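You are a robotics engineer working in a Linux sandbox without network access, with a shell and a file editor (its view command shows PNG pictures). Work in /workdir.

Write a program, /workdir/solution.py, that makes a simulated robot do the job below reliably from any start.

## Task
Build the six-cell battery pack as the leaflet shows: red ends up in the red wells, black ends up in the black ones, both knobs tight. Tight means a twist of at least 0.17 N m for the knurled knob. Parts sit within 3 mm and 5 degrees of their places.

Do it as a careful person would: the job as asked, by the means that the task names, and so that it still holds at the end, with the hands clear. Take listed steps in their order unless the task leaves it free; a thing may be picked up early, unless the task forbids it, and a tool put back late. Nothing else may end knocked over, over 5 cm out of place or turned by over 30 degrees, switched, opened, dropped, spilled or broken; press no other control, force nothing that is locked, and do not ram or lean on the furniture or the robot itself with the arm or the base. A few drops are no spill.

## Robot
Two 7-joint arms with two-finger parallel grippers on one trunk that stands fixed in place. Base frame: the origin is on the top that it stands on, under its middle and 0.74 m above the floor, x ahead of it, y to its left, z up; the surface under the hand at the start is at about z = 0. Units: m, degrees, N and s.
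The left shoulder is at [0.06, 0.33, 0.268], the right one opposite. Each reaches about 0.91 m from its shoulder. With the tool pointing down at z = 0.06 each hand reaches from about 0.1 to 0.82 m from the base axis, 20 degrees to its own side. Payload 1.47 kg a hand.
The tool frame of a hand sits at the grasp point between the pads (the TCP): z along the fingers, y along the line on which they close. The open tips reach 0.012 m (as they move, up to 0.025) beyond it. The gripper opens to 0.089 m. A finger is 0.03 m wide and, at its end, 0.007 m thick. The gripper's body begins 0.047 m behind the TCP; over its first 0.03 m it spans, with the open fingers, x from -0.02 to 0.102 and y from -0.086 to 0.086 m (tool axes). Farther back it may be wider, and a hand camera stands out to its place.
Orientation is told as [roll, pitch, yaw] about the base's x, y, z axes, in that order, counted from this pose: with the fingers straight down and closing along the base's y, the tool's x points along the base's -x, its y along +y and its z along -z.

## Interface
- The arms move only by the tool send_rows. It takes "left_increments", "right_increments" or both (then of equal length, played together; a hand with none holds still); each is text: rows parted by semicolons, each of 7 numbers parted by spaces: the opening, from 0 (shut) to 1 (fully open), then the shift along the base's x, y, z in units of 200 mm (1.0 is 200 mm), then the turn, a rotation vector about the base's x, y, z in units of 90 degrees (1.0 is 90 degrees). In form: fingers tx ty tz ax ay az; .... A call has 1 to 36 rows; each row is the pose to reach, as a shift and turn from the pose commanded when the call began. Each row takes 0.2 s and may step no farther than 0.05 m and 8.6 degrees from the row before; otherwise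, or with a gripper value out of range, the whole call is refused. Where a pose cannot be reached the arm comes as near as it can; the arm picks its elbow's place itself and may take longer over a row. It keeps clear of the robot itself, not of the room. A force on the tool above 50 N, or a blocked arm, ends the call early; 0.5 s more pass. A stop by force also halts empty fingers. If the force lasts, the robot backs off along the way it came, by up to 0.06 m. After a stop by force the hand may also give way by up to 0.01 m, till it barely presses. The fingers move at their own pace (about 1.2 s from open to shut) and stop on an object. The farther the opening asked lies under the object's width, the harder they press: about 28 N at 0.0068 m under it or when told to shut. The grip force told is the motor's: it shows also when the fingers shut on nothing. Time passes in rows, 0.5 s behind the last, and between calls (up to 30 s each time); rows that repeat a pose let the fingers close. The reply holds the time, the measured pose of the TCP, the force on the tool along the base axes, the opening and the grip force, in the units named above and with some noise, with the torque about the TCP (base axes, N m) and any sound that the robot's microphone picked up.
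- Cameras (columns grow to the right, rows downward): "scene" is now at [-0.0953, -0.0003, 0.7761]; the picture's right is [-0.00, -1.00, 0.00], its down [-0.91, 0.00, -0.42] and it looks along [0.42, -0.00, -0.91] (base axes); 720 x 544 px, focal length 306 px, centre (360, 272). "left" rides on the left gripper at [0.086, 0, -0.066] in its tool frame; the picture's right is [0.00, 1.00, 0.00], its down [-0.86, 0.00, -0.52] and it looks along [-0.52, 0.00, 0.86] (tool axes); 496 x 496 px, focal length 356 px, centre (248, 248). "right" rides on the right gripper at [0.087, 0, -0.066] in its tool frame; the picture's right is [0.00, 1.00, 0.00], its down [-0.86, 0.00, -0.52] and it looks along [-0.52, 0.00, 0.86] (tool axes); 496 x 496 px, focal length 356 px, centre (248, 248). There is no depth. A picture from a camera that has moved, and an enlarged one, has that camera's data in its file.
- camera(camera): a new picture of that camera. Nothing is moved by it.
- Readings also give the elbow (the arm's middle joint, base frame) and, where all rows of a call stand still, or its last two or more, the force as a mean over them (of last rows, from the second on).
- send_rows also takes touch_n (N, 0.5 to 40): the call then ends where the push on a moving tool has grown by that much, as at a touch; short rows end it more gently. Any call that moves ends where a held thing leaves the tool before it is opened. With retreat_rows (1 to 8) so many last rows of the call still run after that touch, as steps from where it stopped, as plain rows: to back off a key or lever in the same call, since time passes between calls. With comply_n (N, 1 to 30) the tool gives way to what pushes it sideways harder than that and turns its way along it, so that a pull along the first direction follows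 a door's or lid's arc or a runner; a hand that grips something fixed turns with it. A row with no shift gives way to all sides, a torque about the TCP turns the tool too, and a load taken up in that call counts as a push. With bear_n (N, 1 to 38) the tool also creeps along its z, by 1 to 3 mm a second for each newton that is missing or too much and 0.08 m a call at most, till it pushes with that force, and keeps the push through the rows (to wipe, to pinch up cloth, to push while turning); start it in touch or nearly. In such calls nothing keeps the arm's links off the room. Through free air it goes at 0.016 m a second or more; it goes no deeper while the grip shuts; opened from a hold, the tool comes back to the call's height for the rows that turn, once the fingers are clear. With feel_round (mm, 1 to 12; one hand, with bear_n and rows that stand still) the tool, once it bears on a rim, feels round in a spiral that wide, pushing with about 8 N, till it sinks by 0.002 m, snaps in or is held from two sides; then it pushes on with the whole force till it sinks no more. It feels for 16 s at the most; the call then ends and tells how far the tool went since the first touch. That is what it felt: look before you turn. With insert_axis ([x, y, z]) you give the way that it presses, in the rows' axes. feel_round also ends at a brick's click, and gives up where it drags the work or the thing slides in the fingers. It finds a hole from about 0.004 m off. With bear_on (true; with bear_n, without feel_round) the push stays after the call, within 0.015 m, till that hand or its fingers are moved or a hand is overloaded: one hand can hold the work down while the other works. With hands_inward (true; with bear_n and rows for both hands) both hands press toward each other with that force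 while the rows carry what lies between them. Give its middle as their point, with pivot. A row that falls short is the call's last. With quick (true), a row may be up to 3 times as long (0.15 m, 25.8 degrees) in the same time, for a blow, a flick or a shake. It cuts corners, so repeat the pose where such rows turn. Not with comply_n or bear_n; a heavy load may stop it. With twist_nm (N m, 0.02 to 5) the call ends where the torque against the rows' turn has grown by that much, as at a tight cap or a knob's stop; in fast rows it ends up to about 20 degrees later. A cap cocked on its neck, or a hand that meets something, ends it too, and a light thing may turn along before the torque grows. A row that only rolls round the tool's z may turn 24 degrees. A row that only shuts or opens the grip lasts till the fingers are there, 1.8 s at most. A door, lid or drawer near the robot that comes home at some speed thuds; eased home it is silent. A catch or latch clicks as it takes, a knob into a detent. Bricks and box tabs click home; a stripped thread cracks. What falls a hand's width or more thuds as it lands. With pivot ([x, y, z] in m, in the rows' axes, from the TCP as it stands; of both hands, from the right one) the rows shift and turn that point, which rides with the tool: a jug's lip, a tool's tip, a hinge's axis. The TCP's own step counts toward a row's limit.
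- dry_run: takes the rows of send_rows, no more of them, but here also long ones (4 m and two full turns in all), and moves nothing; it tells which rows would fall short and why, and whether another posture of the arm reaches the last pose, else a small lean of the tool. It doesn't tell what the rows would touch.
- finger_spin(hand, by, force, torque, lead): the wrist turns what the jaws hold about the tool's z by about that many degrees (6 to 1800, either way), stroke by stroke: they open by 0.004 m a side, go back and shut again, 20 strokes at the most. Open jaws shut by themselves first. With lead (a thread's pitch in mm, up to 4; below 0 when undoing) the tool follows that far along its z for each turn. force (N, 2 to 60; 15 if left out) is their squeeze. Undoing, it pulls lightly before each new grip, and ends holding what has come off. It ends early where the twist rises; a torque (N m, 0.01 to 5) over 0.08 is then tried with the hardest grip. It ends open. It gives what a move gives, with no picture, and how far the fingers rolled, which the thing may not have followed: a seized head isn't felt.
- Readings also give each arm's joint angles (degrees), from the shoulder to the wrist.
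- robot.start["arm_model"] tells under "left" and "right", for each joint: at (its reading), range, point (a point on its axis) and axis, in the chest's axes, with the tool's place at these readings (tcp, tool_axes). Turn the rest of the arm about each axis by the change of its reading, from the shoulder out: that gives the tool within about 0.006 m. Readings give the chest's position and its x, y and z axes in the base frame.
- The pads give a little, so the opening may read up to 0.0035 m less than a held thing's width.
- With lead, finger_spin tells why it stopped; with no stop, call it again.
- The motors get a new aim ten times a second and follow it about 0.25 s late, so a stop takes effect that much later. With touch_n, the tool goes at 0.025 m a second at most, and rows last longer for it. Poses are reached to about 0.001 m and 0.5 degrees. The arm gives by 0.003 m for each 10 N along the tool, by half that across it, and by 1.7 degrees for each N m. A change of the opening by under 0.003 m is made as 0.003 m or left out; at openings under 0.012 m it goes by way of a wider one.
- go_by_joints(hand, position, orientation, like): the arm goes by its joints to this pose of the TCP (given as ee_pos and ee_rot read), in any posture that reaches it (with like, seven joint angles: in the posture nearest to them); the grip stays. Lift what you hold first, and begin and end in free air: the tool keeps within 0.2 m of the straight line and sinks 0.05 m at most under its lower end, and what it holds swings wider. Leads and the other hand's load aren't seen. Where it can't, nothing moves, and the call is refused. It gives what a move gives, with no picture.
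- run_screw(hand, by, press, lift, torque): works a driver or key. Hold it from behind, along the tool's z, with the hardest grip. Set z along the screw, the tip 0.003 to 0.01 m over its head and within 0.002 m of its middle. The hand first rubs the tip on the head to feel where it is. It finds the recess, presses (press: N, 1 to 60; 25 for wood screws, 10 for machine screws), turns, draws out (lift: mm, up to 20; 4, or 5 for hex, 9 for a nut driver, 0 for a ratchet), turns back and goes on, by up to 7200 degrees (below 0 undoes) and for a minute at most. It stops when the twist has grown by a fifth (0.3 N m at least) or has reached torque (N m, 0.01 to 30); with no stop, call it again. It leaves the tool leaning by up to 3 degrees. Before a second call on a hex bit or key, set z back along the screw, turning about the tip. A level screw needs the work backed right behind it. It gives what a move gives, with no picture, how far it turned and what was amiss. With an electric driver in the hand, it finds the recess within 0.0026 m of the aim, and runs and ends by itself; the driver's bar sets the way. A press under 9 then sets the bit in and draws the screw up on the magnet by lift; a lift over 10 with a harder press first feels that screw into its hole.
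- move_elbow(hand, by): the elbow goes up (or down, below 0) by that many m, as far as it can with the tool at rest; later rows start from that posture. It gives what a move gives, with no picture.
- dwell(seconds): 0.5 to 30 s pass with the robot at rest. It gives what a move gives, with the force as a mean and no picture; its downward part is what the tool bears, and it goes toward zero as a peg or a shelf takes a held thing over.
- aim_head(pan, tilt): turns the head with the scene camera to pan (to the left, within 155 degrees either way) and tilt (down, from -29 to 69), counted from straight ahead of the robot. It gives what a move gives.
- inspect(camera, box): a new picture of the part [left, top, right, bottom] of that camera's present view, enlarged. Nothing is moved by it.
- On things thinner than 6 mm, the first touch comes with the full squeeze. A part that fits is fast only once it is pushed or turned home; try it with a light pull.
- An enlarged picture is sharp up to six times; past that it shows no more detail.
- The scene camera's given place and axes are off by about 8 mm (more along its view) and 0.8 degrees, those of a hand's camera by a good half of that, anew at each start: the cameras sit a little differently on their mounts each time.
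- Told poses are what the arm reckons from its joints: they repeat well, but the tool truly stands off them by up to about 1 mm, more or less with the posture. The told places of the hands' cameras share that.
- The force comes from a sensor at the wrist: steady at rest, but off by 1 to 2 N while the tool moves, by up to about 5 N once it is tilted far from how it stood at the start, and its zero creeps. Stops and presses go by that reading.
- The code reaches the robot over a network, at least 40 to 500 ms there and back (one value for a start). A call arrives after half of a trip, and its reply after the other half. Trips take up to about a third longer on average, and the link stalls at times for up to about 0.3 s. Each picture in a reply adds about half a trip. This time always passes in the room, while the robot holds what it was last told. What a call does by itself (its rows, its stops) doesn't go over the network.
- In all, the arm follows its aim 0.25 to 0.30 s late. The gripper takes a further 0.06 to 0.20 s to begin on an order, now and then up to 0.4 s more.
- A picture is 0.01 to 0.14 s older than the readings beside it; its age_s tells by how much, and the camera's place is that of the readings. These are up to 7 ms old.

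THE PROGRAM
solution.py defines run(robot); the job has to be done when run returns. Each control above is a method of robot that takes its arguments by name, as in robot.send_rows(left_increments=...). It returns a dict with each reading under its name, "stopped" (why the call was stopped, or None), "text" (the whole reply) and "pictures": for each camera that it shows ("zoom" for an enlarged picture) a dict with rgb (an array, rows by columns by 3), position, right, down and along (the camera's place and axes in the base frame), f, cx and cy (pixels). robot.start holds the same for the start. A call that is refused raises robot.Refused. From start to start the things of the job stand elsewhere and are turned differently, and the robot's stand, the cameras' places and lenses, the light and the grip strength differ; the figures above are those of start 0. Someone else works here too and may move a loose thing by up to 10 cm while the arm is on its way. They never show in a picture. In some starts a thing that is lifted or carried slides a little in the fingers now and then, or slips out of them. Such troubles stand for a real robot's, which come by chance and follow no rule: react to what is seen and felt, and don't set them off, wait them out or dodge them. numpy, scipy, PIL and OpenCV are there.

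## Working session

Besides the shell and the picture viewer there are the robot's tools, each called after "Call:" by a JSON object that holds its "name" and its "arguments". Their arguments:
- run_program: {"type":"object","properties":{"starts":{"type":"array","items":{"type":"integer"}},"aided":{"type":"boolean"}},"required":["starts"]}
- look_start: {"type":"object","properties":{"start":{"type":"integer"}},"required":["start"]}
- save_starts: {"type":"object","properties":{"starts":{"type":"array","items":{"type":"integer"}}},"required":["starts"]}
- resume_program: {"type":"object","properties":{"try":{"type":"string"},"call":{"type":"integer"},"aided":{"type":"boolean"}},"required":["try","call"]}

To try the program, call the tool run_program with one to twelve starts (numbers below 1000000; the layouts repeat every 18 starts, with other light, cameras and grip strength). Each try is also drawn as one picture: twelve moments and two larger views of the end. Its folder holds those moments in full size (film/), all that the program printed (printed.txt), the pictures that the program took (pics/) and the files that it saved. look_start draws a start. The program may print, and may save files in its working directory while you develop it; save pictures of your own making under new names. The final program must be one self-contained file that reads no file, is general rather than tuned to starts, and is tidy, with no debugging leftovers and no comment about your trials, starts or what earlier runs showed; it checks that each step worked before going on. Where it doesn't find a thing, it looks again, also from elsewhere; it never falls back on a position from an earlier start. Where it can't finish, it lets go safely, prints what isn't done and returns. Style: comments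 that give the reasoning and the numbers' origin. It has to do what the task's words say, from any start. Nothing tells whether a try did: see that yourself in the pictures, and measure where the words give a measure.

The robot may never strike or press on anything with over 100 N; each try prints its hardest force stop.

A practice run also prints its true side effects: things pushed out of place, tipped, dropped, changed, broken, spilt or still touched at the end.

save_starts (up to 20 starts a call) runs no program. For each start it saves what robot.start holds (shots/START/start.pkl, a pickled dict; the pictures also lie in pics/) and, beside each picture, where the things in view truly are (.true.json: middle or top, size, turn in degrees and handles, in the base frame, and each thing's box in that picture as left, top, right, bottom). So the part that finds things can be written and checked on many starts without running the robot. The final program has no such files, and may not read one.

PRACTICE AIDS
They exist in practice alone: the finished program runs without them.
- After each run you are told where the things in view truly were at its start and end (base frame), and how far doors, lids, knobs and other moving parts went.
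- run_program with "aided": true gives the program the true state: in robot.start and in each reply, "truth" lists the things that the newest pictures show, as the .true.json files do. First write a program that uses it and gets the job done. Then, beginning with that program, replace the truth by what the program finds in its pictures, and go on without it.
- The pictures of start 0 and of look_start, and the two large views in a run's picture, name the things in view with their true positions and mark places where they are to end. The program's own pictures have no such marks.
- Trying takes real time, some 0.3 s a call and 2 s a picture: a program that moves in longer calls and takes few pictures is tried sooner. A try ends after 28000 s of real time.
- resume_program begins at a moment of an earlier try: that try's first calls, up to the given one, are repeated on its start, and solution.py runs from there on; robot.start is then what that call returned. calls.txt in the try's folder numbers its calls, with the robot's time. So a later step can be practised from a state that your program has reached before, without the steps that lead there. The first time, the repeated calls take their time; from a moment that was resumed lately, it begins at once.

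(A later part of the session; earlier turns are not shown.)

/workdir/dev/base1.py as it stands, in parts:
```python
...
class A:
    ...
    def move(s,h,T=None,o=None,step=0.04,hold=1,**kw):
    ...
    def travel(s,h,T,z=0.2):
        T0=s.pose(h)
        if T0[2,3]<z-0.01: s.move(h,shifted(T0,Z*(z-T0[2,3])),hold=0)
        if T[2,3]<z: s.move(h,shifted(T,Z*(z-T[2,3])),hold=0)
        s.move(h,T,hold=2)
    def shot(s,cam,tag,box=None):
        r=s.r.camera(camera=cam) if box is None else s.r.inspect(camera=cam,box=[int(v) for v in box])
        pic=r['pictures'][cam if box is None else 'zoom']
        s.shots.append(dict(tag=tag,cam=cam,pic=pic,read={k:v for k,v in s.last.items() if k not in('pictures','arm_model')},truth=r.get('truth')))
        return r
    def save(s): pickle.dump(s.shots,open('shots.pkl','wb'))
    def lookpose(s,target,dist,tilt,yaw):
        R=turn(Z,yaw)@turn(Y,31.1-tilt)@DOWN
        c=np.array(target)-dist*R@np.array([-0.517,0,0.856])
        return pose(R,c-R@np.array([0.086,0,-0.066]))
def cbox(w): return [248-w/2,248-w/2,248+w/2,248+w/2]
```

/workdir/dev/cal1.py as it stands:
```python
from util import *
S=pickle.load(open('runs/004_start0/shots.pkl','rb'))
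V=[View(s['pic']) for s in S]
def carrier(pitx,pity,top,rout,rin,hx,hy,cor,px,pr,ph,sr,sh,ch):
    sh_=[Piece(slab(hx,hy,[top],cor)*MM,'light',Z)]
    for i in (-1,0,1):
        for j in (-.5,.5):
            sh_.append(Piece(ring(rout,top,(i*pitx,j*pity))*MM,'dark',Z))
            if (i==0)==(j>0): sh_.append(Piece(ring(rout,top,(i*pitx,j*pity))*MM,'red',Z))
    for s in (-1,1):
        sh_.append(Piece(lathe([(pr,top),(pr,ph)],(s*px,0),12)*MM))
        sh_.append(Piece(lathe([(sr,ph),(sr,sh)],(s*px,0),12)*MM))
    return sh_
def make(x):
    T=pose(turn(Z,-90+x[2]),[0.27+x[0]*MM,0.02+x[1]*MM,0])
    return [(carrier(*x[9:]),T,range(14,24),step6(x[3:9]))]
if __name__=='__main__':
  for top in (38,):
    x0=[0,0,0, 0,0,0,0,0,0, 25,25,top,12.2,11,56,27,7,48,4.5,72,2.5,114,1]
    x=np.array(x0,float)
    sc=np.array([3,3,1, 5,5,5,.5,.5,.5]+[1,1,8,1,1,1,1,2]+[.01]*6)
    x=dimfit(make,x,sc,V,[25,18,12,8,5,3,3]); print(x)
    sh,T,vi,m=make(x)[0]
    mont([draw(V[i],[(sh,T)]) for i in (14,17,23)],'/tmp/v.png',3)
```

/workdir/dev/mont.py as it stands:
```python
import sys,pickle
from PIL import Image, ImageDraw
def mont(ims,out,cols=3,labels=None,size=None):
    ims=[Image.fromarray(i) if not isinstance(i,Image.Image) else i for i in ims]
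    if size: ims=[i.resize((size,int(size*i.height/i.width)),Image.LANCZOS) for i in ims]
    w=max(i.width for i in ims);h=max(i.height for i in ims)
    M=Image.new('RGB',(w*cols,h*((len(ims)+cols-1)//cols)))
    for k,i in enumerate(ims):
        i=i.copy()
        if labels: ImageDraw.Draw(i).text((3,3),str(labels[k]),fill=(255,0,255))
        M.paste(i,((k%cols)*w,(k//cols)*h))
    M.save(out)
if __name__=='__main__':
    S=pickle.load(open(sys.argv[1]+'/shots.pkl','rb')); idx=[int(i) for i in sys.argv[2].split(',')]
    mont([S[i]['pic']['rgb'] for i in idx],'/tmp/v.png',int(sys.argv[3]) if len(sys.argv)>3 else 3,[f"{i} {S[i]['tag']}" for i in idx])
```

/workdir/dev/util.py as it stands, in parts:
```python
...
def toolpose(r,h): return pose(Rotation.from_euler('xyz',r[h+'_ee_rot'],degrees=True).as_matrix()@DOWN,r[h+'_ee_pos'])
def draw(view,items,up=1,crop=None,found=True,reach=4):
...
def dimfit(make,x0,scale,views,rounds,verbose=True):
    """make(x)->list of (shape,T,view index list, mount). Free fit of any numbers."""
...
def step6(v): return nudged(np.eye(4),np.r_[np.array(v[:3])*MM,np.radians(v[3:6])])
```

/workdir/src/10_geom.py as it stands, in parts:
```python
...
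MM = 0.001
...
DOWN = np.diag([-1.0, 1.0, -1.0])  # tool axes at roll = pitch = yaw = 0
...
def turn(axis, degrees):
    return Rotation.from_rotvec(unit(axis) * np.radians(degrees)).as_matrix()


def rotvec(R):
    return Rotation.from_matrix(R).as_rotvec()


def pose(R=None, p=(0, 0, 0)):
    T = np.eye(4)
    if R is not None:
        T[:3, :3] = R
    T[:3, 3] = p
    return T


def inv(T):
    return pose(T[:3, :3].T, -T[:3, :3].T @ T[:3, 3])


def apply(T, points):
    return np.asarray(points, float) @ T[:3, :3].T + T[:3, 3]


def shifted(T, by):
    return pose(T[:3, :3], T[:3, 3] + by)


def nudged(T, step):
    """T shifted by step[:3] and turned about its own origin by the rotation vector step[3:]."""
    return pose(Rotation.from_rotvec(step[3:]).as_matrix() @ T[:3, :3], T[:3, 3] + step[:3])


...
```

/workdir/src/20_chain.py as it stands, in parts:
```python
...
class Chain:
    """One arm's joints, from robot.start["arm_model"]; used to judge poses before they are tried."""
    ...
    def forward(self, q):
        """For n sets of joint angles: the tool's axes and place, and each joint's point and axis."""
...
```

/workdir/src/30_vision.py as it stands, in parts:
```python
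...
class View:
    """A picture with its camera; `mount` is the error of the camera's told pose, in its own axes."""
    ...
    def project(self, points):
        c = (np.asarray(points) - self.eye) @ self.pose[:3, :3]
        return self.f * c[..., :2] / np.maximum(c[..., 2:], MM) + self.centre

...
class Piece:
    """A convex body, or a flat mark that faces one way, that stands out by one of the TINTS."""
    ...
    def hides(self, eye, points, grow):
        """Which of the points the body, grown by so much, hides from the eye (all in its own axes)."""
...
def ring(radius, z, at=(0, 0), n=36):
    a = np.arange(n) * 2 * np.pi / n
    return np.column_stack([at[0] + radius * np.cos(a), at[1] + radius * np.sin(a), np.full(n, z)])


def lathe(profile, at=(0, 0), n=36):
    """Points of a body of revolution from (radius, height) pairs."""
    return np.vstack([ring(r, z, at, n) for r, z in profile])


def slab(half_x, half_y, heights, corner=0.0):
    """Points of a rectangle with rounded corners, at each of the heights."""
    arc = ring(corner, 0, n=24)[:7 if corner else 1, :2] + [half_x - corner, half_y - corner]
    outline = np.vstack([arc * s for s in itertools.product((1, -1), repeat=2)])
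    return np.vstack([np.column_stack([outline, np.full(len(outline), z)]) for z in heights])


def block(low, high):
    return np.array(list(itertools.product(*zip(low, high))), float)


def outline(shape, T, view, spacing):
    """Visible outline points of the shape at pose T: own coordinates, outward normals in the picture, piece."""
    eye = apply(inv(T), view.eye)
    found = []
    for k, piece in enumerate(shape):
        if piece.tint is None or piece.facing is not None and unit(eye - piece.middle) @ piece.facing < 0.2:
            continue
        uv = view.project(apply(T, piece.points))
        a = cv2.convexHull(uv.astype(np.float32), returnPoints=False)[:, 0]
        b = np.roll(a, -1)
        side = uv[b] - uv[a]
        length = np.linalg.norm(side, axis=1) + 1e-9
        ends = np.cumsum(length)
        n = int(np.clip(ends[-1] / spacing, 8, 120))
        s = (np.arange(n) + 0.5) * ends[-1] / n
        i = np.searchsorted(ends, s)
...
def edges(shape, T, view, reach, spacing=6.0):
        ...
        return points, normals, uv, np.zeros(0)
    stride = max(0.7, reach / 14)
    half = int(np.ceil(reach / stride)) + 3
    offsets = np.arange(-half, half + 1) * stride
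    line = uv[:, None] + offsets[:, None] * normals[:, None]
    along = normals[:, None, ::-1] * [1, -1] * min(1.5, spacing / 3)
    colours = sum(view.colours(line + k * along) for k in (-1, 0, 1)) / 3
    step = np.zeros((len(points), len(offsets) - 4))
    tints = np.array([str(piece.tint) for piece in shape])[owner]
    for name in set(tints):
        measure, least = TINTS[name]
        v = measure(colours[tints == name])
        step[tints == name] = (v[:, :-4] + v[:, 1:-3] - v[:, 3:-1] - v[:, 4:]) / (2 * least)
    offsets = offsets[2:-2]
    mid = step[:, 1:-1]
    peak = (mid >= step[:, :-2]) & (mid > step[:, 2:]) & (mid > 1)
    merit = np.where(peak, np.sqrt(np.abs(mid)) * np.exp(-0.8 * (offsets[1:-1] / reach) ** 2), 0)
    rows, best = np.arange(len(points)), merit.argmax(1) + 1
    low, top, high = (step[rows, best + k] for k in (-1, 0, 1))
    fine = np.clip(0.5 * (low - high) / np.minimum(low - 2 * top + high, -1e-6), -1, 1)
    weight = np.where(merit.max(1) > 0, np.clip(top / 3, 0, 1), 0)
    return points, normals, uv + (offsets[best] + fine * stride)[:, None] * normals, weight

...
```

View /tmp/v.png

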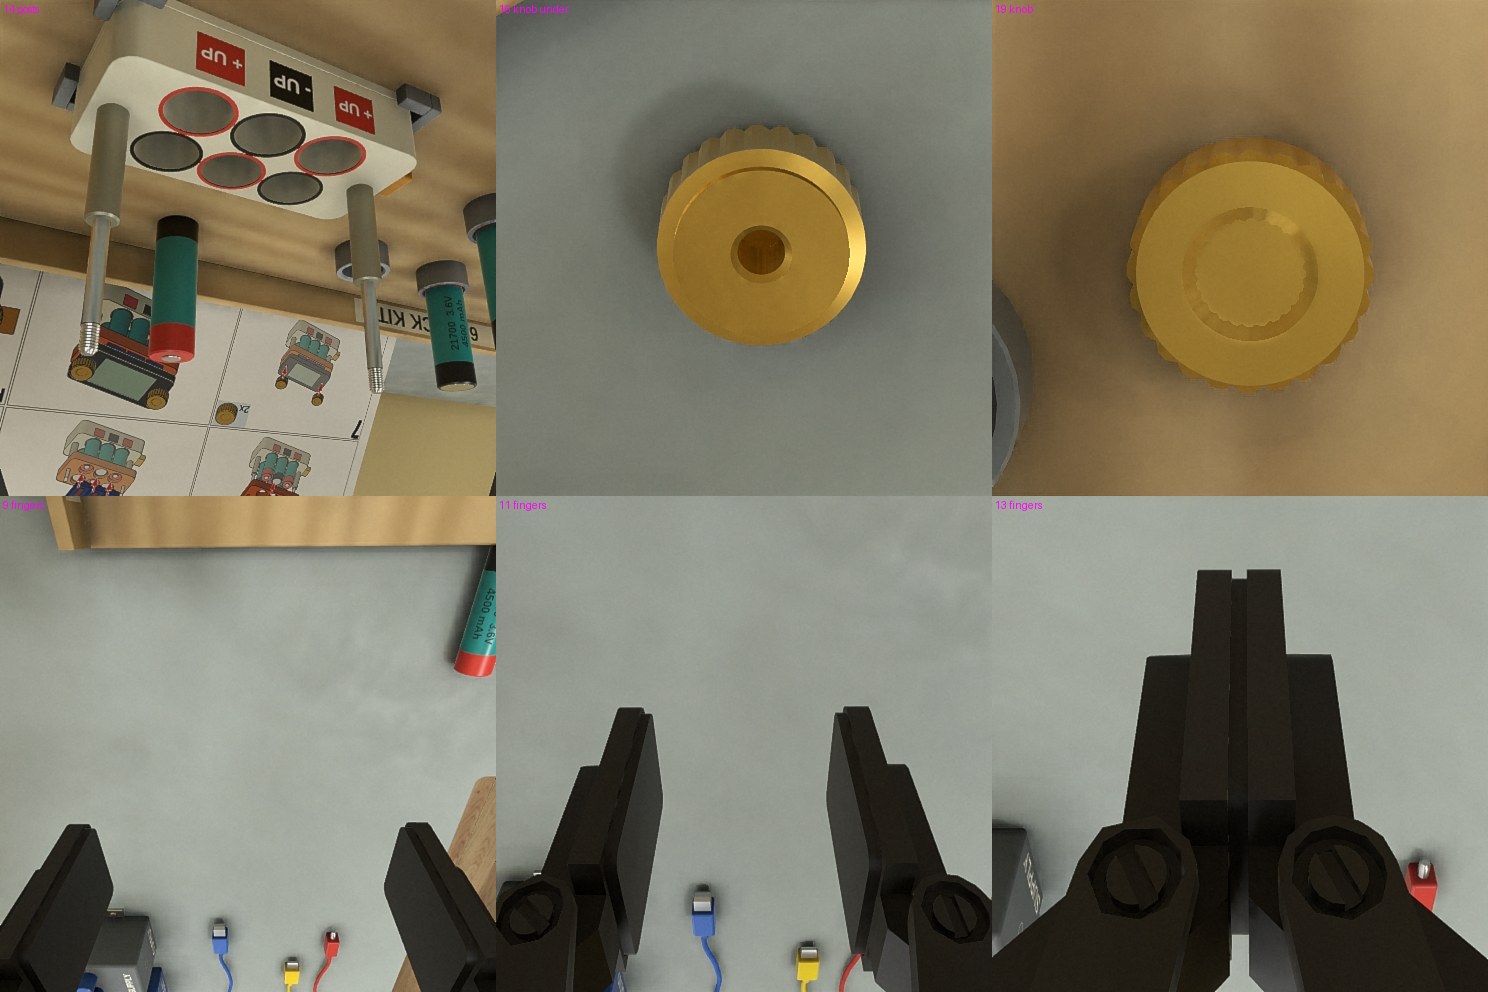

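```bash
cd /workdir; cat > dev/cal3.py <<'EOF'
from cal1 import *
def finger_slab(hw,z0,z1,ys,r):
    p=slab(hw,(z1-z0)/2,ys,r); return np.c_[p[:,0],p[:,2],p[:,1]+(z0+z1)/2]
def fingers(op,tip0,tp,t,w,r,wp,dz,rp,t2,w2,d2,piv,e):
    tip=tip0+np.sqrt(55**2-(op/2-piv)**2)-np.sqrt(55**2-(44.35-piv)**2); h=op/2+e; out=[]
    for s in (-1,1):
        out.append(Piece(finger_slab(w,tip-36,tip,[s*(h+tp),s*(h+t)],r)*MM,'dark'))
        out.append(Piece(finger_slab(wp,tip-35,tip-dz,[s*h,s*(h+tp)],rp)*MM,'dark'))
        out.append(Piece(finger_slab(w2,tip-45,tip-d2,[s*(h+t-1),s*(h+t2)],1)*MM,'dark'))
        out.append(Piece(block([-16,s*(h+1),tip-70],[16,s*(h+24),tip-33])*MM))
    return out
sets=[];V=[]
for s,C in ((7,[0.27,-0.03]),(8,[0.32,0.02])):
    S=pickle.load(open(f'runs/005_start{s}/shots.pkl','rb'))
    for h in ('left','right'):
        rel=np.array([inv(toolpose(x['read'],h))@View(x['pic']).told for x in S if x['cam']==h])
        N=pose(Rotation.from_matrix(rel[:,:3,:3]).mean().as_matrix(),rel[:,:3,3].mean(0))
        print(s,h,N[:3,3]*1e3,rel[:,:3,3].std(0)*1e3,N[:3,2],S[9]['pic']['f'])
        d=dict(C=C,car=[],fin=[],N=N,S=S,h=h)
        for x in S:
            if x['cam']==h and x['tag'] in('carrier','fingers'):
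                V.append(View(x['pic']))
                if x['tag']=='carrier': d['car'].append(len(V)-1)
                else: d['fin'].append((len(V)-1,x['read'][h+'_opening']*1e3,V[-1].told@inv(N)))
        sets.append(d)
CS=carrier(25,25,0,12.3,11,56,27,8,48,4.5,34,2.5,76,1)
def car(x,d): return (CS,nudged(pose(turn(Z,-90),d['C']+[0.038]),np.r_[x[:3]*MM,0,0,np.radians(x[3])]),d['car'],step6(x[4:10]))
X0=[]
for d in sets:
    best=None
    x=dimfit(lambda x:[car(x,d)],np.zeros(10),[1,1,1,.3,5,5,8,.5,.5,.5],V,[28,22,16,12,8,5,3,3]); print(x); X0.append(x)
f0=[12,1.3,6.5,15,4,14,1,3,12,8,7,8.9,0]
from functools import lru_cache
@lru_cache(400)
def fc(*a): return fingers(*a)
def make(x):
    out=[]
    for k,d in enumerate(sets):
        y=x[10*k:10*k+10]; out.append(car(y,d))
        for i,op,T in d['fin']: out.append((fc(op,*x[40:]),T,[i],step6(y[4:])))
    return out
f=dimfit(lambda f:[m for m in make(np.r_[np.concatenate(X0),f]) if len(m[2])==1],f0,[2,1,1,1,2,1,1,2,2,3,3,.5,.3],V,[16,10,6,4]); print(f)
x=dimfit(make,np.r_[np.concatenate(X0),f],[1,1,1,.3,5,5,8,.5,.5,.5]*4+[2,1,1,1,2,1,1,2,2,3,3,.5,.3],V,[5,3,3])
print(x[:40].reshape(4,10));print(x[40:])
M=make(x)
out=[]
for j in (1,3,5):
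    v=V[M[j][2][0]]; v.pose=v.told@M[j][3]; out.append(draw(v,[M[j][:2]]))
mont(out,'/tmp/v.png',3)
pickle.dump({(s,h):(step6(x[10*k+4:10*k+10]),car(x[10*k:10*k+10],sets[k])[1]) for k,(s,h) in enumerate([(7,'left'),(7,'right'),(8,'left'),(8,'right')])},open('/tmp/mounts.pkl','wb'))
EOF
export OMP_NUM_THREADS=1; time python3 dev/cal3.py
```

```text
7 left [ 86.066  -0.067 -66.016] [0.328 0.447 0.206] [-0.517 -0.     0.856] 356.0
7 right [ 86.674   0.494 -66.322] [0.642 0.459 0.177] [-0.517  0.001  0.856] 356.0
8 left [ 86.577  -0.364 -65.901] [0.389 0.301 0.233] [-0.517  0.001  0.856] 356.0
8 right [ 85.935  -0.385 -66.688] [0.453 0.615 0.208] [-0.518 -0.001  0.856] 356.0
median |res| px [0.25, 0.13, 0.17, 0.25, 0.15, 0.55, 0.43, 0.16, 0.53] found [1.0, 1.0, 1.0, 1.0, 1.0, 0.99, 0.99, 1.0, 1.0]
[ 0.128  0.526 -0.335  0.005  0.532 -1.466  0.215  0.129 -0.314  0.448]
median |res| px [0.18, 0.21, 0.32, 0.21, 0.22, 0.3, 0.42, 0.3, 0.36] found [1.0, 1.0, 1.0, 1.0, 0.99, 1.0, 1.0, 1.0, 1.0]
[  0.738   0.083   0.777   0.128   1.666   5.793 -10.087  -0.411   0.519   0.209]
median |res| px [0.19, 0.18, 0.17, 0.28, 0.27, 0.12, 0.6, 0.13, 0.57] found [1.0, 1.0, 1.0, 1.0, 1.0, 1.0, 0.99, 1.0, 1.0]
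[ 0.418 -0.682 -0.435  0.094 -3.62   2.903  4.215  0.244 -0.331  0.127]
median |res| px [0.3, 0.23, 0.37, 0.38, 0.75, 0.3, 0.15, 0.39, 0.24] found [0.99, 1.0, 1.0, 1.0, 0.99, 0.99, 1.0, 1.0, 1.0]
[-1.363 -0.19   0.555  0.076 -0.856 -2.095  0.402  0.217 -0.483 -0.091]
median |res| px [1.44, 1.06, 1.77, 2.33, 1.46, 0.98, 0.85, 1.25, 1.74, 3.05, 0.68, 0.35, 0.48, 0.85, 1.81, 1.51, 2.03, 3.11, 3.52, 2.11] found [0.97, 0.87, 0.86, 0.74, 0.34, 1.0, 0.88, 0.86, 0.84, 0.37, 0.99, 0.88, 0.87, 0.87, 0.39, 0.96, 0.87, 0.8, 0.48, 0.33]
[ 8.189  1.604  6.04  17.131  0.637 16.108 -3.965  6.852 12.938  9.016  8.416  8.253  0.197]
median |res| px [0.22, 0.34, 0.22, 0.24, 0.27, 0.45, 0.48, 0.44, 0.58, 0.48, 0.25, 0.31, 0.52, 0.29, 0.24, 0.36, 0.22, 0.26, 0.33, 0.24, 0.49, 0.19, 0.35, 0.56, 0.34, 0.42, 0.48, 0.48, 0.33, 0.17, 0.19, 0.32, 0.21, 0.12, 0.6, 0.14, 0.62, 0.81, 0.37, 0.41, 0.43, 0.96, 0.41, 0.36, 0.37, 0.5, 0.33, 0.31, 0.21, 1.07, 0.39, 0.71, 0.2, 0.51, 0.61, 0.86] found [1.0, 1.0, 1.0, 1.0, 1.0, 0.99, 0.99, 1.0, 1.0, 0.99, 0.87, 0.87, 0.76, 0.25, 1.0, 0.99, 1.0, 1.0, 0.99, 1.0, 1.0, 1.0, 1.0, 0.99, 0.88, 0.87, 0.75, 0.26, 1.0, 1.0, 1.0, 1.0, 1.0, 1.0, 0.99, 1.0, 0.99, 1.0, 0.87, 0.88, 0.76, 0.31, 0.99, 1.0, 1.0, 1.0, 0.99, 0.99, 0.99, 1.0, 1.0, 1.0, 0.86, 0.86, 0.7, 0.23]
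[[ 0.141  0.528 -0.25   0.09   1.046 -1.35   0.166  0.146 -0.431  0.322]
 [ 0.754  0.08   0.648  0.046  1.309  5.787 -9.771 -0.398  0.593  0.308]
 [ 0.42  -0.682 -0.357  0.088 -3.588  3.226  4.176  0.315 -0.337  0.126]
 [-1.442 -0.179  0.615  0.094  0.104 -2.355  0.418  0.145 -0.701 -0.179]]
[ 9.236  1.942  6.704 13.043 -2.912 15.372 -2.072  3.89  12.686  9.23   9.404  8.751  0.064]
real	0m28.535s
user	0m27.562s
sys	0m0.771s
```

View /tmp/v.png

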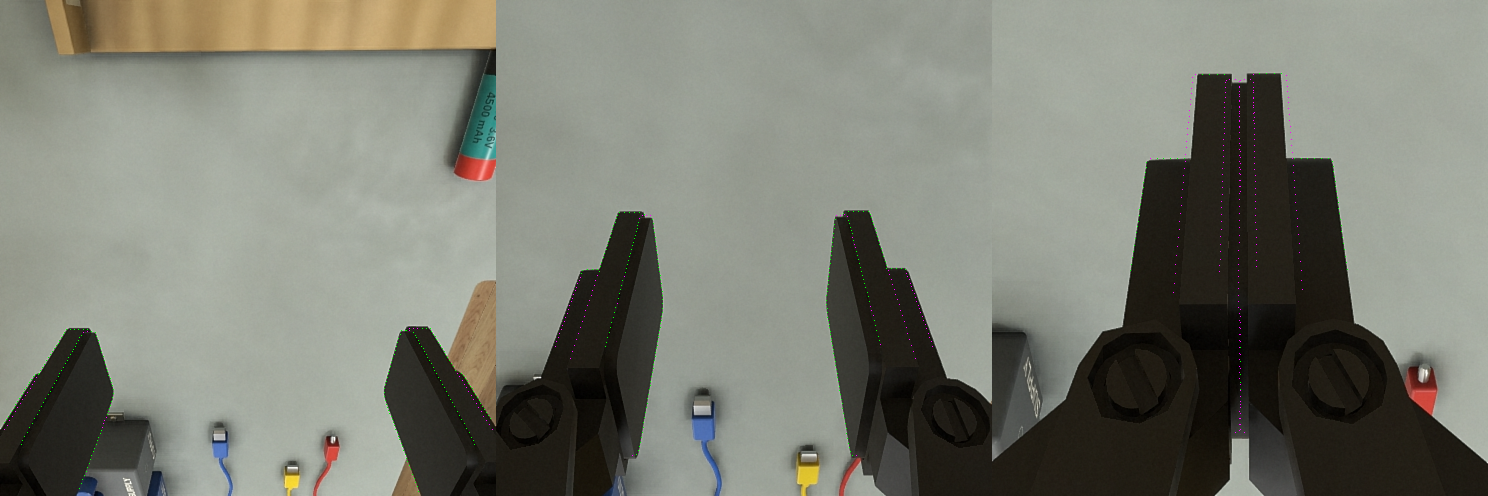

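```bash
cd /workdir; cat > /tmp/t.py <<'EOF'
from util import *
S=pickle.load(open(f'runs/005_start8/shots.pkl','rb'))
st=pickle.load(open('shots/8/start.pkl','rb'))
M=pickle.load(open('/tmp/mounts.pkl','rb'))
ch=Chain(st['arm_model']['right'],pose(np.array(st['chest axes']).T,st['chest position']))
N=pose(np.array([[0,1,0],[-0.8563,0,-0.5165],[-0.5165,0,0.8563]]).T,[0.086,0,-0.066])
for x in S:
    if x['cam']!='right': continue
    r=x['read'];T=toolpose(r,'right'); C=View(x['pic']).told; D=C@inv(N)
    R,p,_,_=ch.forward(np.array([r['right_joint angles']]))
    print(x['tag'][:4],T[:3,3],'cam-ee',(D-T)[:3,3]*1e3,np.degrees(rotvec(D[:3,:3]@T[:3,:3].T)),'fk-ee',(p[0]-T[:3,3])*1e3, x['pic'].get('age_s'))
print(st['text'][-300:]); print(st['pictures']['right'].keys())
EOF
cd dev; cd ..; PYTHONPATH=dev python3 /tmp/t.py; grep "move r" runs/005_start8/printed.txt | cut -c1-70 | sed -n 3,14p
```

```text
move r [0.41   0.0288 0.2309] err [ 0.  -0.3 -0.8] 0.25   q [ 42.   6.
move r [0.23   0.0288 0.2309] err [0.1 0.  0.6] 0.30   q [ 54. -14.  1
move r [0.3028 0.02   0.15  ] err [ 0.2 -0.1  0.1] 0.54   q [  54.   -
move r [0.3028 0.02   0.1452] err [-0.2  0.2 -0.4] 0.33   q [  54.   -
move r [0.3372 0.02   0.15  ] err [0.2 0.2 0.4] 0.17   q [ 49.   1.   
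move r [0.3372 0.02   0.1452] err [-0.  -0.  -0.1] 0.22   q [ 49.   2.
move r [0.2937 0.02   0.1919] err [-0.2  0.   0.1] 0.44   q [ 57. -14.
move r [0.3698 0.1062 0.1578] err [ 0.2 -0.8 -0.6] 0.20   q [50. 37.  
move r [0.32  0.005 0.15 ] err [-0.6  0.7  0.4] 0.22   q [ 38.  -9.  1
move r [0.32   0.005  0.1362] err [ 0.2  0.  -0.4] 0.20   q [ 38.  -8.
move r [0.3202 0.005  0.15  ] err [ 0.6 -0.2  0.6] 0.12   q [ 38.  -9.
move r [0.3273 0.0074 0.1646] err [-0.3 -0.2  0.2] 0.29   q [ 26.  -1.Traceback (most recent call last):
  File "/tmp/t.py", line 1, in <module>
    from util import *
  File "/workdir/dev/util.py", line 6, in <module>
    exec(compile(open(_f).read(),_f,'exec'))
    ~~~~^^^^^^^^^^^^^^^^^^^^^^^^^^^^^^^^^^^^
  File "/workdir/src/10_geom.py", line 3, in <module>
    import cv2
ModuleNotFoundError: No module named 'cv2'
```

```bash
cd /workdir; cp /tmp/t.py dev/t.py; python3 dev/t.py
```

```text
carr [0.32  0.089 0.231] cam-ee [-0.982 -0.393  0.982] [-0.055  0.099 -0.   ] fk-ee [ 0.992 -0.142  0.482] 0.086
carr [0.41  0.029 0.23 ] cam-ee [-1.265 -0.141  0.792] [-0.061  0.088  0.011] fk-ee [-0.241  0.574  0.024] 0.096
carr [0.23  0.029 0.232] cam-ee [-0.809 -0.446  0.72 ] [-0.013  0.096  0.001] fk-ee [0.397 0.222 0.206] 0.105
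carr [0.303 0.02  0.145] cam-ee [-1.386 -0.693  0.689] [-0.015  0.074  0.019] fk-ee [0.411 0.265 0.685] 0.098
carr [0.337 0.02  0.145] cam-ee [-0.825 -0.515  0.993] [ 0.023  0.196 -0.04 ] fk-ee [ 0.586 -0.084  0.313] 0.098
carr [0.293 0.02  0.192] cam-ee [-0.791 -0.365  1.144] [-0.06   0.221 -0.028] fk-ee [0.272 0.166 0.122] 0.081
carr [0.37  0.105 0.157] cam-ee [-0.942  0.061  0.689] [-0.076  0.091 -0.035] fk-ee [ 0.337 -0.061 -0.212] 0.08
carr [0.32  0.005 0.136] cam-ee [-0.845 -0.606  1.021] [-0.051  0.125  0.039] fk-ee [0.083 0.012 0.282] 0.073
carr [0.327 0.007 0.165] cam-ee [-1.037 -0.882  0.607] [ 0.011  0.193 -0.045] fk-ee [0.254 0.432 0.143] 0.093
fing [ 0.33  -0.36   0.161] cam-ee [-0.777 -0.21   0.743] [-0.095  0.143 -0.042] fk-ee [0.418 0.352 0.081] 0.102
fing [ 0.33  -0.36   0.161] cam-ee [-0.777 -0.21   0.743] [-0.095  0.143 -0.042] fk-ee [0.418 0.352 0.081] 0.092
fing [ 0.33  -0.36   0.161] cam-ee [-0.777 -0.21   0.743] [-0.095  0.143 -0.042] fk-ee [0.418 0.352 0.081] 0.091
fing [ 0.33  -0.36   0.161] cam-ee [-0.677 -0.21   0.743] [-0.095  0.143 -0.042] fk-ee [0.418 0.352 0.181] 0.081
fing [ 0.33  -0.36   0.161] cam-ee [-0.677 -0.21   0.743] [-0.095  0.143 -0.042] fk-ee [0.418 0.352 0.181] 0.101
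 0.0]
right_opening: 0.0888
right_grasp_force: 0.1
right_joint angles: [82.6, -29.3, -49.0, 120.7, -22.0, 80.2, -138.5]
right_elbow: [0.0848, -0.4471, 0.5411]
chest position: [0.0003, -0.0001, 0.2682]
chest axes: [[1.0, 0.0004, 0.0], [-0.0004, 1.0, 0.0], [0.0, 0.0, 1.0]]
head pan, tilt: [-0.5, 61.7]
dict_keys(['position', 'right', 'down', 'along', 'f', 'cx', 'cy', 'age_s', 'rgb'])
```

```bash
cd /workdir; cat > dev/t.py <<'EOF'
from util import *
for f in ('004_start0','005_start7','005_start8'):
  S=pickle.load(open(f'runs/{f}/shots.pkl','rb'))
  for h in ('left','right'):
    A=[];b=[];Rs=[]
    for x in S:
        if x['cam']!=h: continue
        T=toolpose(x['read'],h); C=View(x['pic']).told
        A.append(np.c_[T[:3,:3],np.eye(3)]); b.append(C[:3,3]-T[:3,3]); Rs.append(T[:3,:3].T@C[:3,:3])
    A=np.vstack(A);b=np.concatenate(b); z=np.linalg.lstsq(A,b,rcond=None)[0]
    R=Rotation.from_matrix(Rs).mean().as_matrix()
    print(f,h,z*1e3,(A@z-b).std()*1e3,np.round(R[:,2]*100,2),np.round(R[:,0]*100,2))
EOF
python3 dev/t.py
cat > /tmp/e.py <<'EOF'
def run(robot):
    sys.stdout=open('log.txt','w')
    a=A(robot)
    a.travel('left',pose(turn(Z,180)@DOWN,[0.28,0.45,0.3]),0.3)
    a.travel('right',pose(turn(Z,-180)@DOWN,[0.33,-0.1,0.2]),0.25)
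    a.move('right',o=0.25,hold=4)
    a.travel('left',a.lookpose([0.33,-0.1,0.21],0.3,90,-90),0.3)
    for yaw in (-180,-90):
        a.move('right',pose(turn(Z,yaw)@DOWN,[0.33,-0.1,0.2]),hold=3)
        a.shot('left','finger %d'%yaw,cbox(110))
        a.shot('left','hand %d'%yaw)
    a.move('right',o=1,hold=4); a.shot('left','open',cbox(220))
    a.save(); sys.stdout.flush()
EOF
cat src/10_geom.py src/20_chain.py dev/base1.py /tmp/e.py > solution.py
```

```text
004_start0 left [ 86.615   0.018 -65.793  -0.326  -0.084   0.212] 0.15582171058356584 [-51.75  -0.03  85.57] [ -0.05 100.     0.01]
004_start0 right [ 86.417   0.019 -66.359   0.313   0.635   0.251] 0.13075493002843966 [-51.71  -0.02  85.59] [ -0.02 100.     0.02]
005_start7 left [ 86.471   0.07  -66.293  -0.021   0.673  -0.269] 0.1661216991420365 [-51.72  -0.    85.59] [  0.08 100.     0.05]
005_start7 right [ 87.085  -0.012 -65.848   0.607  -0.798   0.505] 0.12102495696635539 [-51.7    0.11  85.6 ] [  0.09 100.    -0.07]
005_start8 left [ 86.523   0.036 -65.98    0.604   0.089  -0.071] 0.17175932732181087 [-51.74   0.1   85.57] [ -0.02 100.    -0.13]
005_start8 right [ 86.369   0.042 -66.277  -0.784  -0.54    0.407] 0.1775917017960206 [-51.78  -0.12  85.55] [ -0.03 100.     0.12]
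```

Call:
{"name": "run_program", "arguments": {"starts": [8]}}

```text
start 8: the program ran to its end; ended at 31 s after 16 calls; force stops 0; side effects: none; picture: runs/006_start8/film.png
truly, at the start (base frame, m): round cell middle [0.295, 0.116, 0.047], turned 162.0 degrees; round cell middle [0.238, 0.18, 0.047], turned -41.0 degrees; round cell middle [0.335, 0.165, 0.047], turned 10.0 degrees; round cell middle [0.405, 0.26, 0.047], turned 60.0 degrees; round cell middle [0.405, 0.2, 0.047], turned 110.0 degrees; round cell middle [0.386, -0.015, 0.047], turned 151.0 degrees; cell grid middle [0.391, -0.116, 0.019], turned -118.0 degrees; contact bridge middle [0.219, -0.275, 0.014], turned 65.0 degrees; contact bridge middle [0.348, -0.223, 0.018], turned 13.0 degrees; contact bridge middle [0.416, -0.285, 0.018], turned 172.0 degrees; pack cover middle [0.3, -0.13, 0.025], turned -90.0 degrees; knurled knob middle [0.363, 0.301, 0.019], turned -11.0 degrees; knurled knob middle [0.232, 0.1, 0.019], turned 42.0 degrees; pack leaflet middle [0.603, 0.002, 0.133], turned -86.0 degrees; cell carrier middle [0.32, 0.027, 0.063], turned -90.0 degrees; pack kit board middle [0.35, 0.02, 0.017], turned -90.0 degrees
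truly, at the end (base frame, m): round cell middle [0.295, 0.116, 0.047], turned 162.0 degrees; round cell middle [0.238, 0.18, 0.047], turned -41.0 degrees; round cell middle [0.335, 0.165, 0.047], turned 10.0 degrees; round cell middle [0.405, 0.26, 0.047], turned 60.0 degrees; round cell middle [0.405, 0.2, 0.047], turned 110.0 degrees; round cell middle [0.386, -0.015, 0.047], turned 151.0 degrees; cell grid middle [0.391, -0.116, 0.019], turned -118.0 degrees; contact bridge middle [0.219, -0.275, 0.014], turned 65.0 degrees; contact bridge middle [0.348, -0.223, 0.018], turned 13.0 degrees; contact bridge middle [0.416, -0.285, 0.018], turned 172.0 degrees; pack cover middle [0.3, -0.13, 0.025], turned -90.0 degrees; knurled knob middle [0.363, 0.301, 0.019], turned -11.0 degrees; knurled knob middle [0.232, 0.1, 0.019], turned 42.0 degrees; cell carrier middle [0.32, 0.027, 0.063], turned -90.0 degrees; pack kit board middle [0.35, 0.02, 0.017], turned -90.0 degrees; pack leaflet middle [0.603, 0.002, 0.133], turned -86.0 degrees
```

```bash
cd /workdir; cat > dev/t.py <<'EOF'
from util import *
S=pickle.load(open('runs/006_start8/shots.pkl','rb'))
M=pickle.load(open('/tmp/mounts.pkl','rb'))
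out=[]
for i in (0,2,1,4):
    x=S[i]; v=View(x['pic'],M[8,'left'][0]); T=toolpose(x['read'],'right')
    im=np.clip((v.rgb/255)**0.6*255,0,255).astype(np.uint8).copy()
    st=5 if i in(0,2) else 20; n=8 if i in (0,2) else 10
    for a in range(-n*st,n*st+1,st):
        for z in range(-14*st,6*st+1,st):
            p=np.array([a,-17 ,z] if i in (0,1) else [0,a,z])*MM
            if i==0: p[1]=0.017*np.sign(apply(inv(T),v.eye)[1])
            if i==1: p[1]=0
            if i==2: p[0]=0.016*np.sign(apply(inv(T),v.eye)[0])
            u=v.project(apply(T,p)).round().astype(int)
            cv2.circle(im,tuple(int(k) for k in u),1 if a and z else 2,(255,0,255) if (a%(2*st) or z%(2*st)) else (0,255,0),-1)
    out.append(im)
mont(out,'/tmp/v.png',2,size=640)
EOF
python3 dev/t.py
```

```text
(no output)
```

View /tmp/v.png

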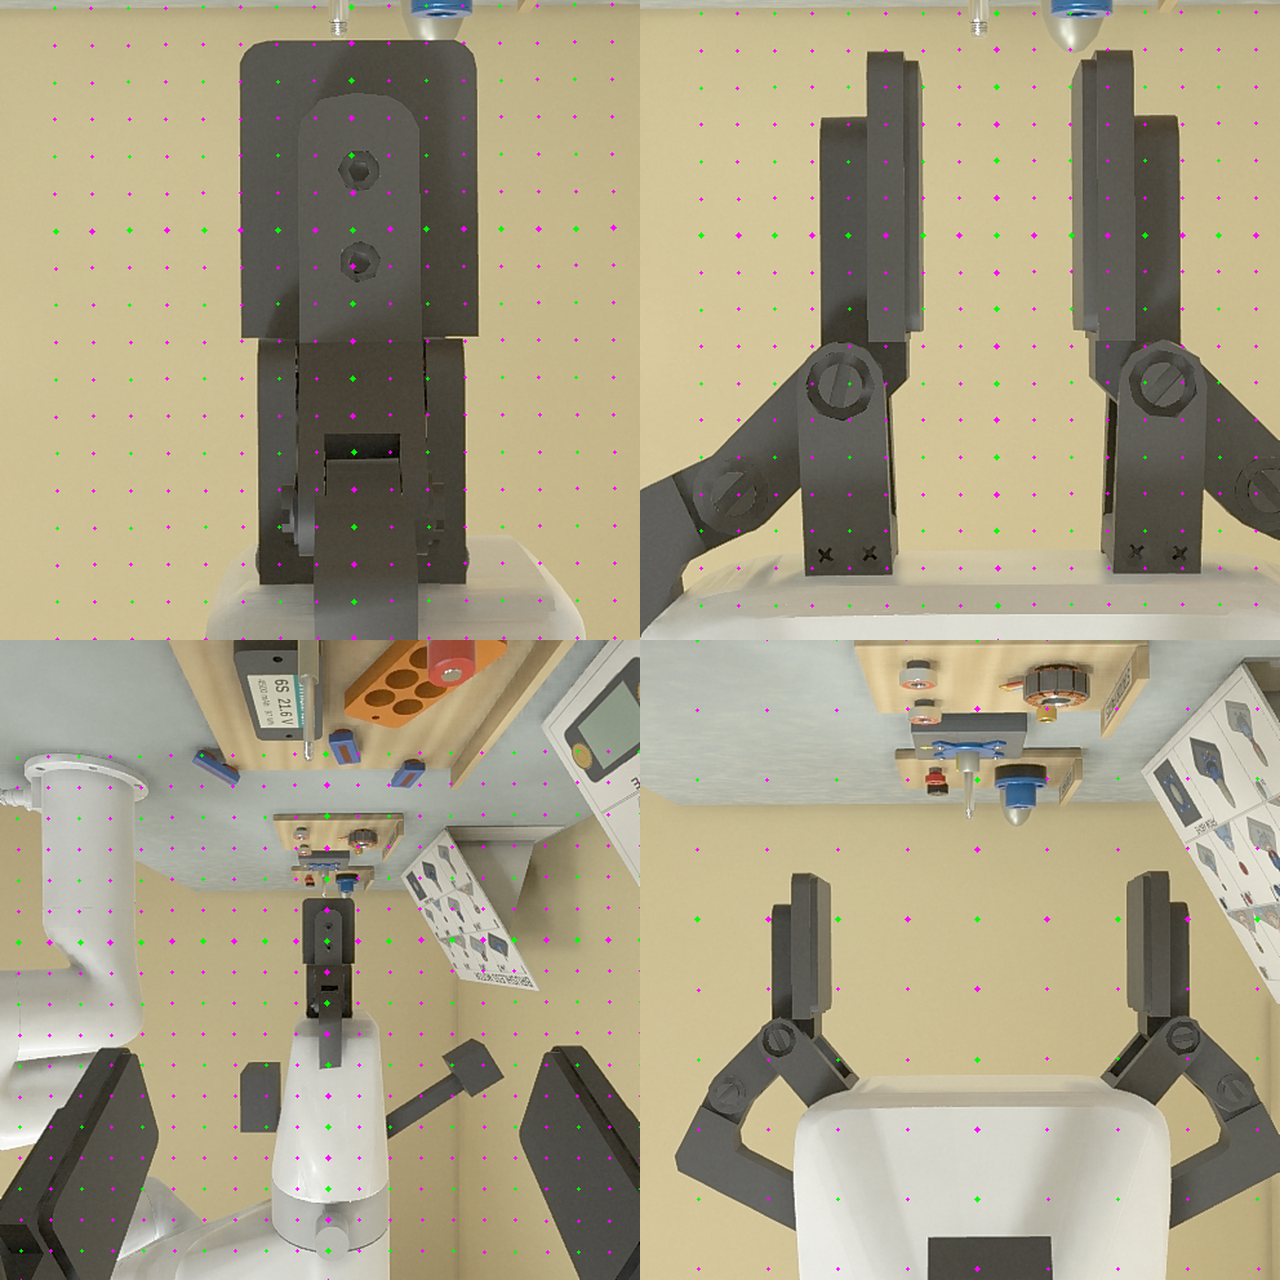

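```bash
cd /workdir; python3 - <<'EOF'
s=open('src/30_vision.py').read()
s=s.replace("""    for k, piece in enumerate(shape):
        if piece.planes is not None:
            seen &= (owner == k) | ~piece.hides(eye, points, -0.15 * MM)
""","""    tints = np.array([str(piece.tint) for piece in shape])[owner]
    for k, piece in enumerate(shape):
        if piece.planes is not None:
            # Against a piece of the same tint an outline does not show, even if that piece lies behind it.
            depth = np.where(tints == piece.tint, 3.0, 1.0)[:, None]
            seen &= (owner == k) | ~piece.hides(eye, eye + (points - eye) * depth, -0.15 * MM)
""")
open('src/30_vision.py','w').write(s)
s=open('dev/cal3.py').read()
s=s.replace("        print(s,h,N","        N=pose(turn(Y,-31.15)@np.array([[0,1,0],[-1,0,0],[0,0,1.]]).T,[0.0865,0,-0.0661])\n        print(s,h,N")
s=s.replace("tip-36,tip","tip-39.5,tip").replace("tip-35,tip-dz","tip-38.5,tip-dz").replace("[s*(h+t-1),s*(h+t2)],1)","[s*(h+t-1),s*(h+t2)],7)")
s=s.replace("f0=[12,1.3,6.5,15,4,14,1,3,12,8,7,8.9,0]","f0=[12.2,2,6.8,16,4.5,15,1,3.5,13,8,8.5,8.9,0]")
s=s.replace("[2,1,1,1,2,1,1,2,2,3,3,.5,.3]","[.3,.2,.2,.1,.2,.1,.2,.2,.3,.1,.5,.3,.2]").replace("[16,10,6,4]","[10,6,4]")
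s=s.replace("                else: d['fin']","                elif x['read'][h+'_opening']>0.01: d['fin']").replace("(1,3,5)","(1,3,4)")
s=s.replace("block([-16,s*(h+1),tip-70],[16,s*(h+24),tip-33])","block([-17,s*(h+1),tip-80],[17,s*(h+24),tip-38])")
open('dev/cal3.py','w').write(s)
EOF
sed -i 's/    if verbose: print(.*/    if verbose: print("med res",np.round(np.percentile([np.median(np.abs(o)) for o in out if len(o)],[10,50,90,100]),2),"found",np.round(np.percentile([len(o)\/max(1,s[-1]) for o,s in zip(out,sets)],[0,50]),2))/' dev/util.py
export OMP_NUM_THREADS=1; python3 dev/cal3.py
cat > dev/cal4.py <<'EOF'
from util import *
M=pickle.load(open('/tmp/mounts.pkl','rb'))
V=[];items=[]
def knob(r,h,rt,ct,rb,cb):
    return [Piece(lathe([(rb,-h/2),(r,-h/2+cb),(r,h/2-ct),(rt,h/2)])*MM,'gold')]
for s,idx,c,fl in ((7,[16,17],[0.14,0.232,0.007],1),(7,[18,19,20],[0.247,0.102,0.019],0),(8,[16,17,18],[0.363,0.301,0.019],0),(8,[19,20,21],[0.232,0.1,0.019],0)):
    S=pickle.load(open(f'runs/005_start{s}/shots.pkl','rb'))
    items.append((list(range(len(V),len(V)+len(idx))),pose(turn(X,180*fl),c),M[s,'left'][0])); V+=[View(S[i]['pic']) for i in idx]
def make(x):
    sh=knob(*x[12:]); return [(sh,shifted(T,x[3*k:3*k+3]*MM),vi,m) for k,(vi,T,m) in enumerate(items)]
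x=dimfit(make,[0]*12+[12,13,11,1,11,1],[1]*12+[1,.01,.5,.5,.5,.5],V,[16,10,6,4,3]); print('knob',x)
out=[draw(V[i],[make(x)[k][:2]]) for i,k in ((4,1),)]
# cells, from start 0 (left camera's mount is fitted along)
S=pickle.load(open('runs/004_start0/shots.pkl','rb')); V=[View(s['pic']) for s in S]
def cell(r,h,lr,lb,c,rb,rp,hp):
    return [Piece(lathe([(r,-35+lb),(r,35-lr)])*MM,'teal'),Piece(lathe([(r,35-lr),(r,h-c),(r-c,h)])*MM,'red'),Piece(lathe([(r,-35+lb),(r,-35+c),(r-c,-35)])*MM,'dark'),Piece(ring(rb,-35.05)*MM,'light',-Z),Piece(ring(rp,hp)*MM,None,Z)]
def make(x):
    sh=cell(*x[20:]); m=step6(x[:6]); f=lambda T,x:nudged(T,np.r_[x[:3]*MM,np.radians(x[3:6])])
    return [(sh,f(pose(turn(Z,-3)@turn(Y,-90),[0.143,0.077,0.0105]),np.r_[x[6:9],0,0,x[9]]),[42,43,44],m),(sh,shifted(pose(None,[0.379,0.112,0.047]),x[10:13]*MM),[45,46],m),(sh,shifted(pose(turn(X,180),[0.285,0.165,0.047]),x[13:16]*MM),[47,48],m),(knob(12.1,13,11,1,11,1),shifted(pose(None,[0.255,0.29,0.0185]),x[16:19]*MM),[40,41],m)]
x=dimfit(make,[0]*20+[10.5,34.5,11,11,1,8.5,4.5,35],[5,5,8,.5,.5,.5,1,1,.5,1,1,1,.5,1,1,.5,1,1,.5,1]+[.2,.5,2,2,.3,1,.01,.01],V,[45,35,25,16,10,6,4,3]); print('cell',x)
m=make(x); out+=[draw(V[45],[m[1][:2]])]
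# posts
S=pickle.load(open('runs/005_start7/shots.pkl','rb')); mt,TC=M[7,'left']; v=View(S[14]['pic'],mt); im=v.rgb.astype(np.uint8).copy()
for sx in (-48,48):
    for r,z in ((4.5,0),(4.5,37),(2.5,66),(2.5,74),(1.5,76)):
        for u in v.project(apply(TC,ring(r,z,(sx,0),16)*MM)).round().astype(int): im[u[1],u[0]]=(255,0,255)
out.append(cv2.resize(im[160:420,30:290],(496,496),interpolation=cv2.INTER_CUBIC))
mont(out,'/tmp/v2.png',3)
mont([np.array(__import__('PIL.Image').Image.open(f).convert('RGB')) for f in('/tmp/v.png','/tmp/v2.png')],'/tmp/v.png',1)
EOF
python3 dev/cal4.py
```

```text
7 left [ 86.5   0.  -66.1] [0.328 0.447 0.206] [-0.517  0.     0.856] 356.0
7 right [ 86.5   0.  -66.1] [0.642 0.459 0.177] [-0.517  0.     0.856] 356.0
8 left [ 86.5   0.  -66.1] [0.389 0.301 0.233] [-0.517  0.     0.856] 356.0
8 right [ 86.5   0.  -66.1] [0.453 0.615 0.208] [-0.517  0.     0.856] 356.0
med res [0.14 0.25 0.53 0.55] found [0.99 1.  ]
[ 0.128  0.526 -0.335  0.005  0.532 -1.466  0.215  0.129 -0.314  0.448]
med res [0.2  0.3  0.37 0.42] found [0.99 1.  ]
[  0.738   0.083   0.777   0.128   1.666   5.793 -10.087  -0.411   0.519   0.209]
med res [0.13 0.19 0.57 0.6 ] found [0.99 1.  ]
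[ 0.418 -0.682 -0.435  0.094 -3.62   2.903  4.215  0.244 -0.331  0.127]
med res [0.21 0.3  0.46 0.75] found [0.99 1.  ]
[-1.363 -0.19   0.555  0.076 -0.856 -2.095  0.402  0.217 -0.483 -0.091]
med res [0.55 1.05 1.51 2.53] found [0.94 1.  ]
[12.994  2.204  6.826 16.425  5.56  13.784  2.214  0.486 13.741  8.334  8.311  8.735 -0.23 ]
med res [0.11 0.21 0.56 0.73] found [0.95 1.  ]
[[ 0.142  0.526 -0.264  0.087  1.008 -1.289  0.273  0.163 -0.422  0.326]
 [ 0.715  0.046  0.629  0.188  2.162  5.351 -9.96  -0.496  0.416  0.125]
 [ 0.411 -0.682 -0.347 -0.001 -3.883  3.052  4.033  0.272 -0.27   0.239]
 [-1.379 -0.179  0.571  0.071 -0.614 -2.075  0.428  0.22  -0.539 -0.103]]
[12.539  2.038  6.948 15.755  3.731 14.623  1.325  2.829 13.981  7.577  7.141  8.78  -0.007]
med res [0.43 0.59 0.81 1.1 ] found [0.66 0.98]
knob [ 0.102  0.132 -1.447  0.158  0.544 -0.741  0.819 -0.473 -0.71   0.286 -0.949 -0.501 12.477 13.001 11.362  1.141 10.849  1.545]
med res [0.25 0.46 0.98 1.28] found [0.78 0.82]
cell [-4.417  0.21   2.824 -0.09  -0.556  0.705 -0.473 -0.915 -1.565  0.031 -0.255 -0.518 -1.542 -0.381 -0.677 -1.623 -0.159 -1.179 -0.538  0.    10.507 34.051
 14.143 11.913  0.707  8.662  4.5   35.   ]
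```

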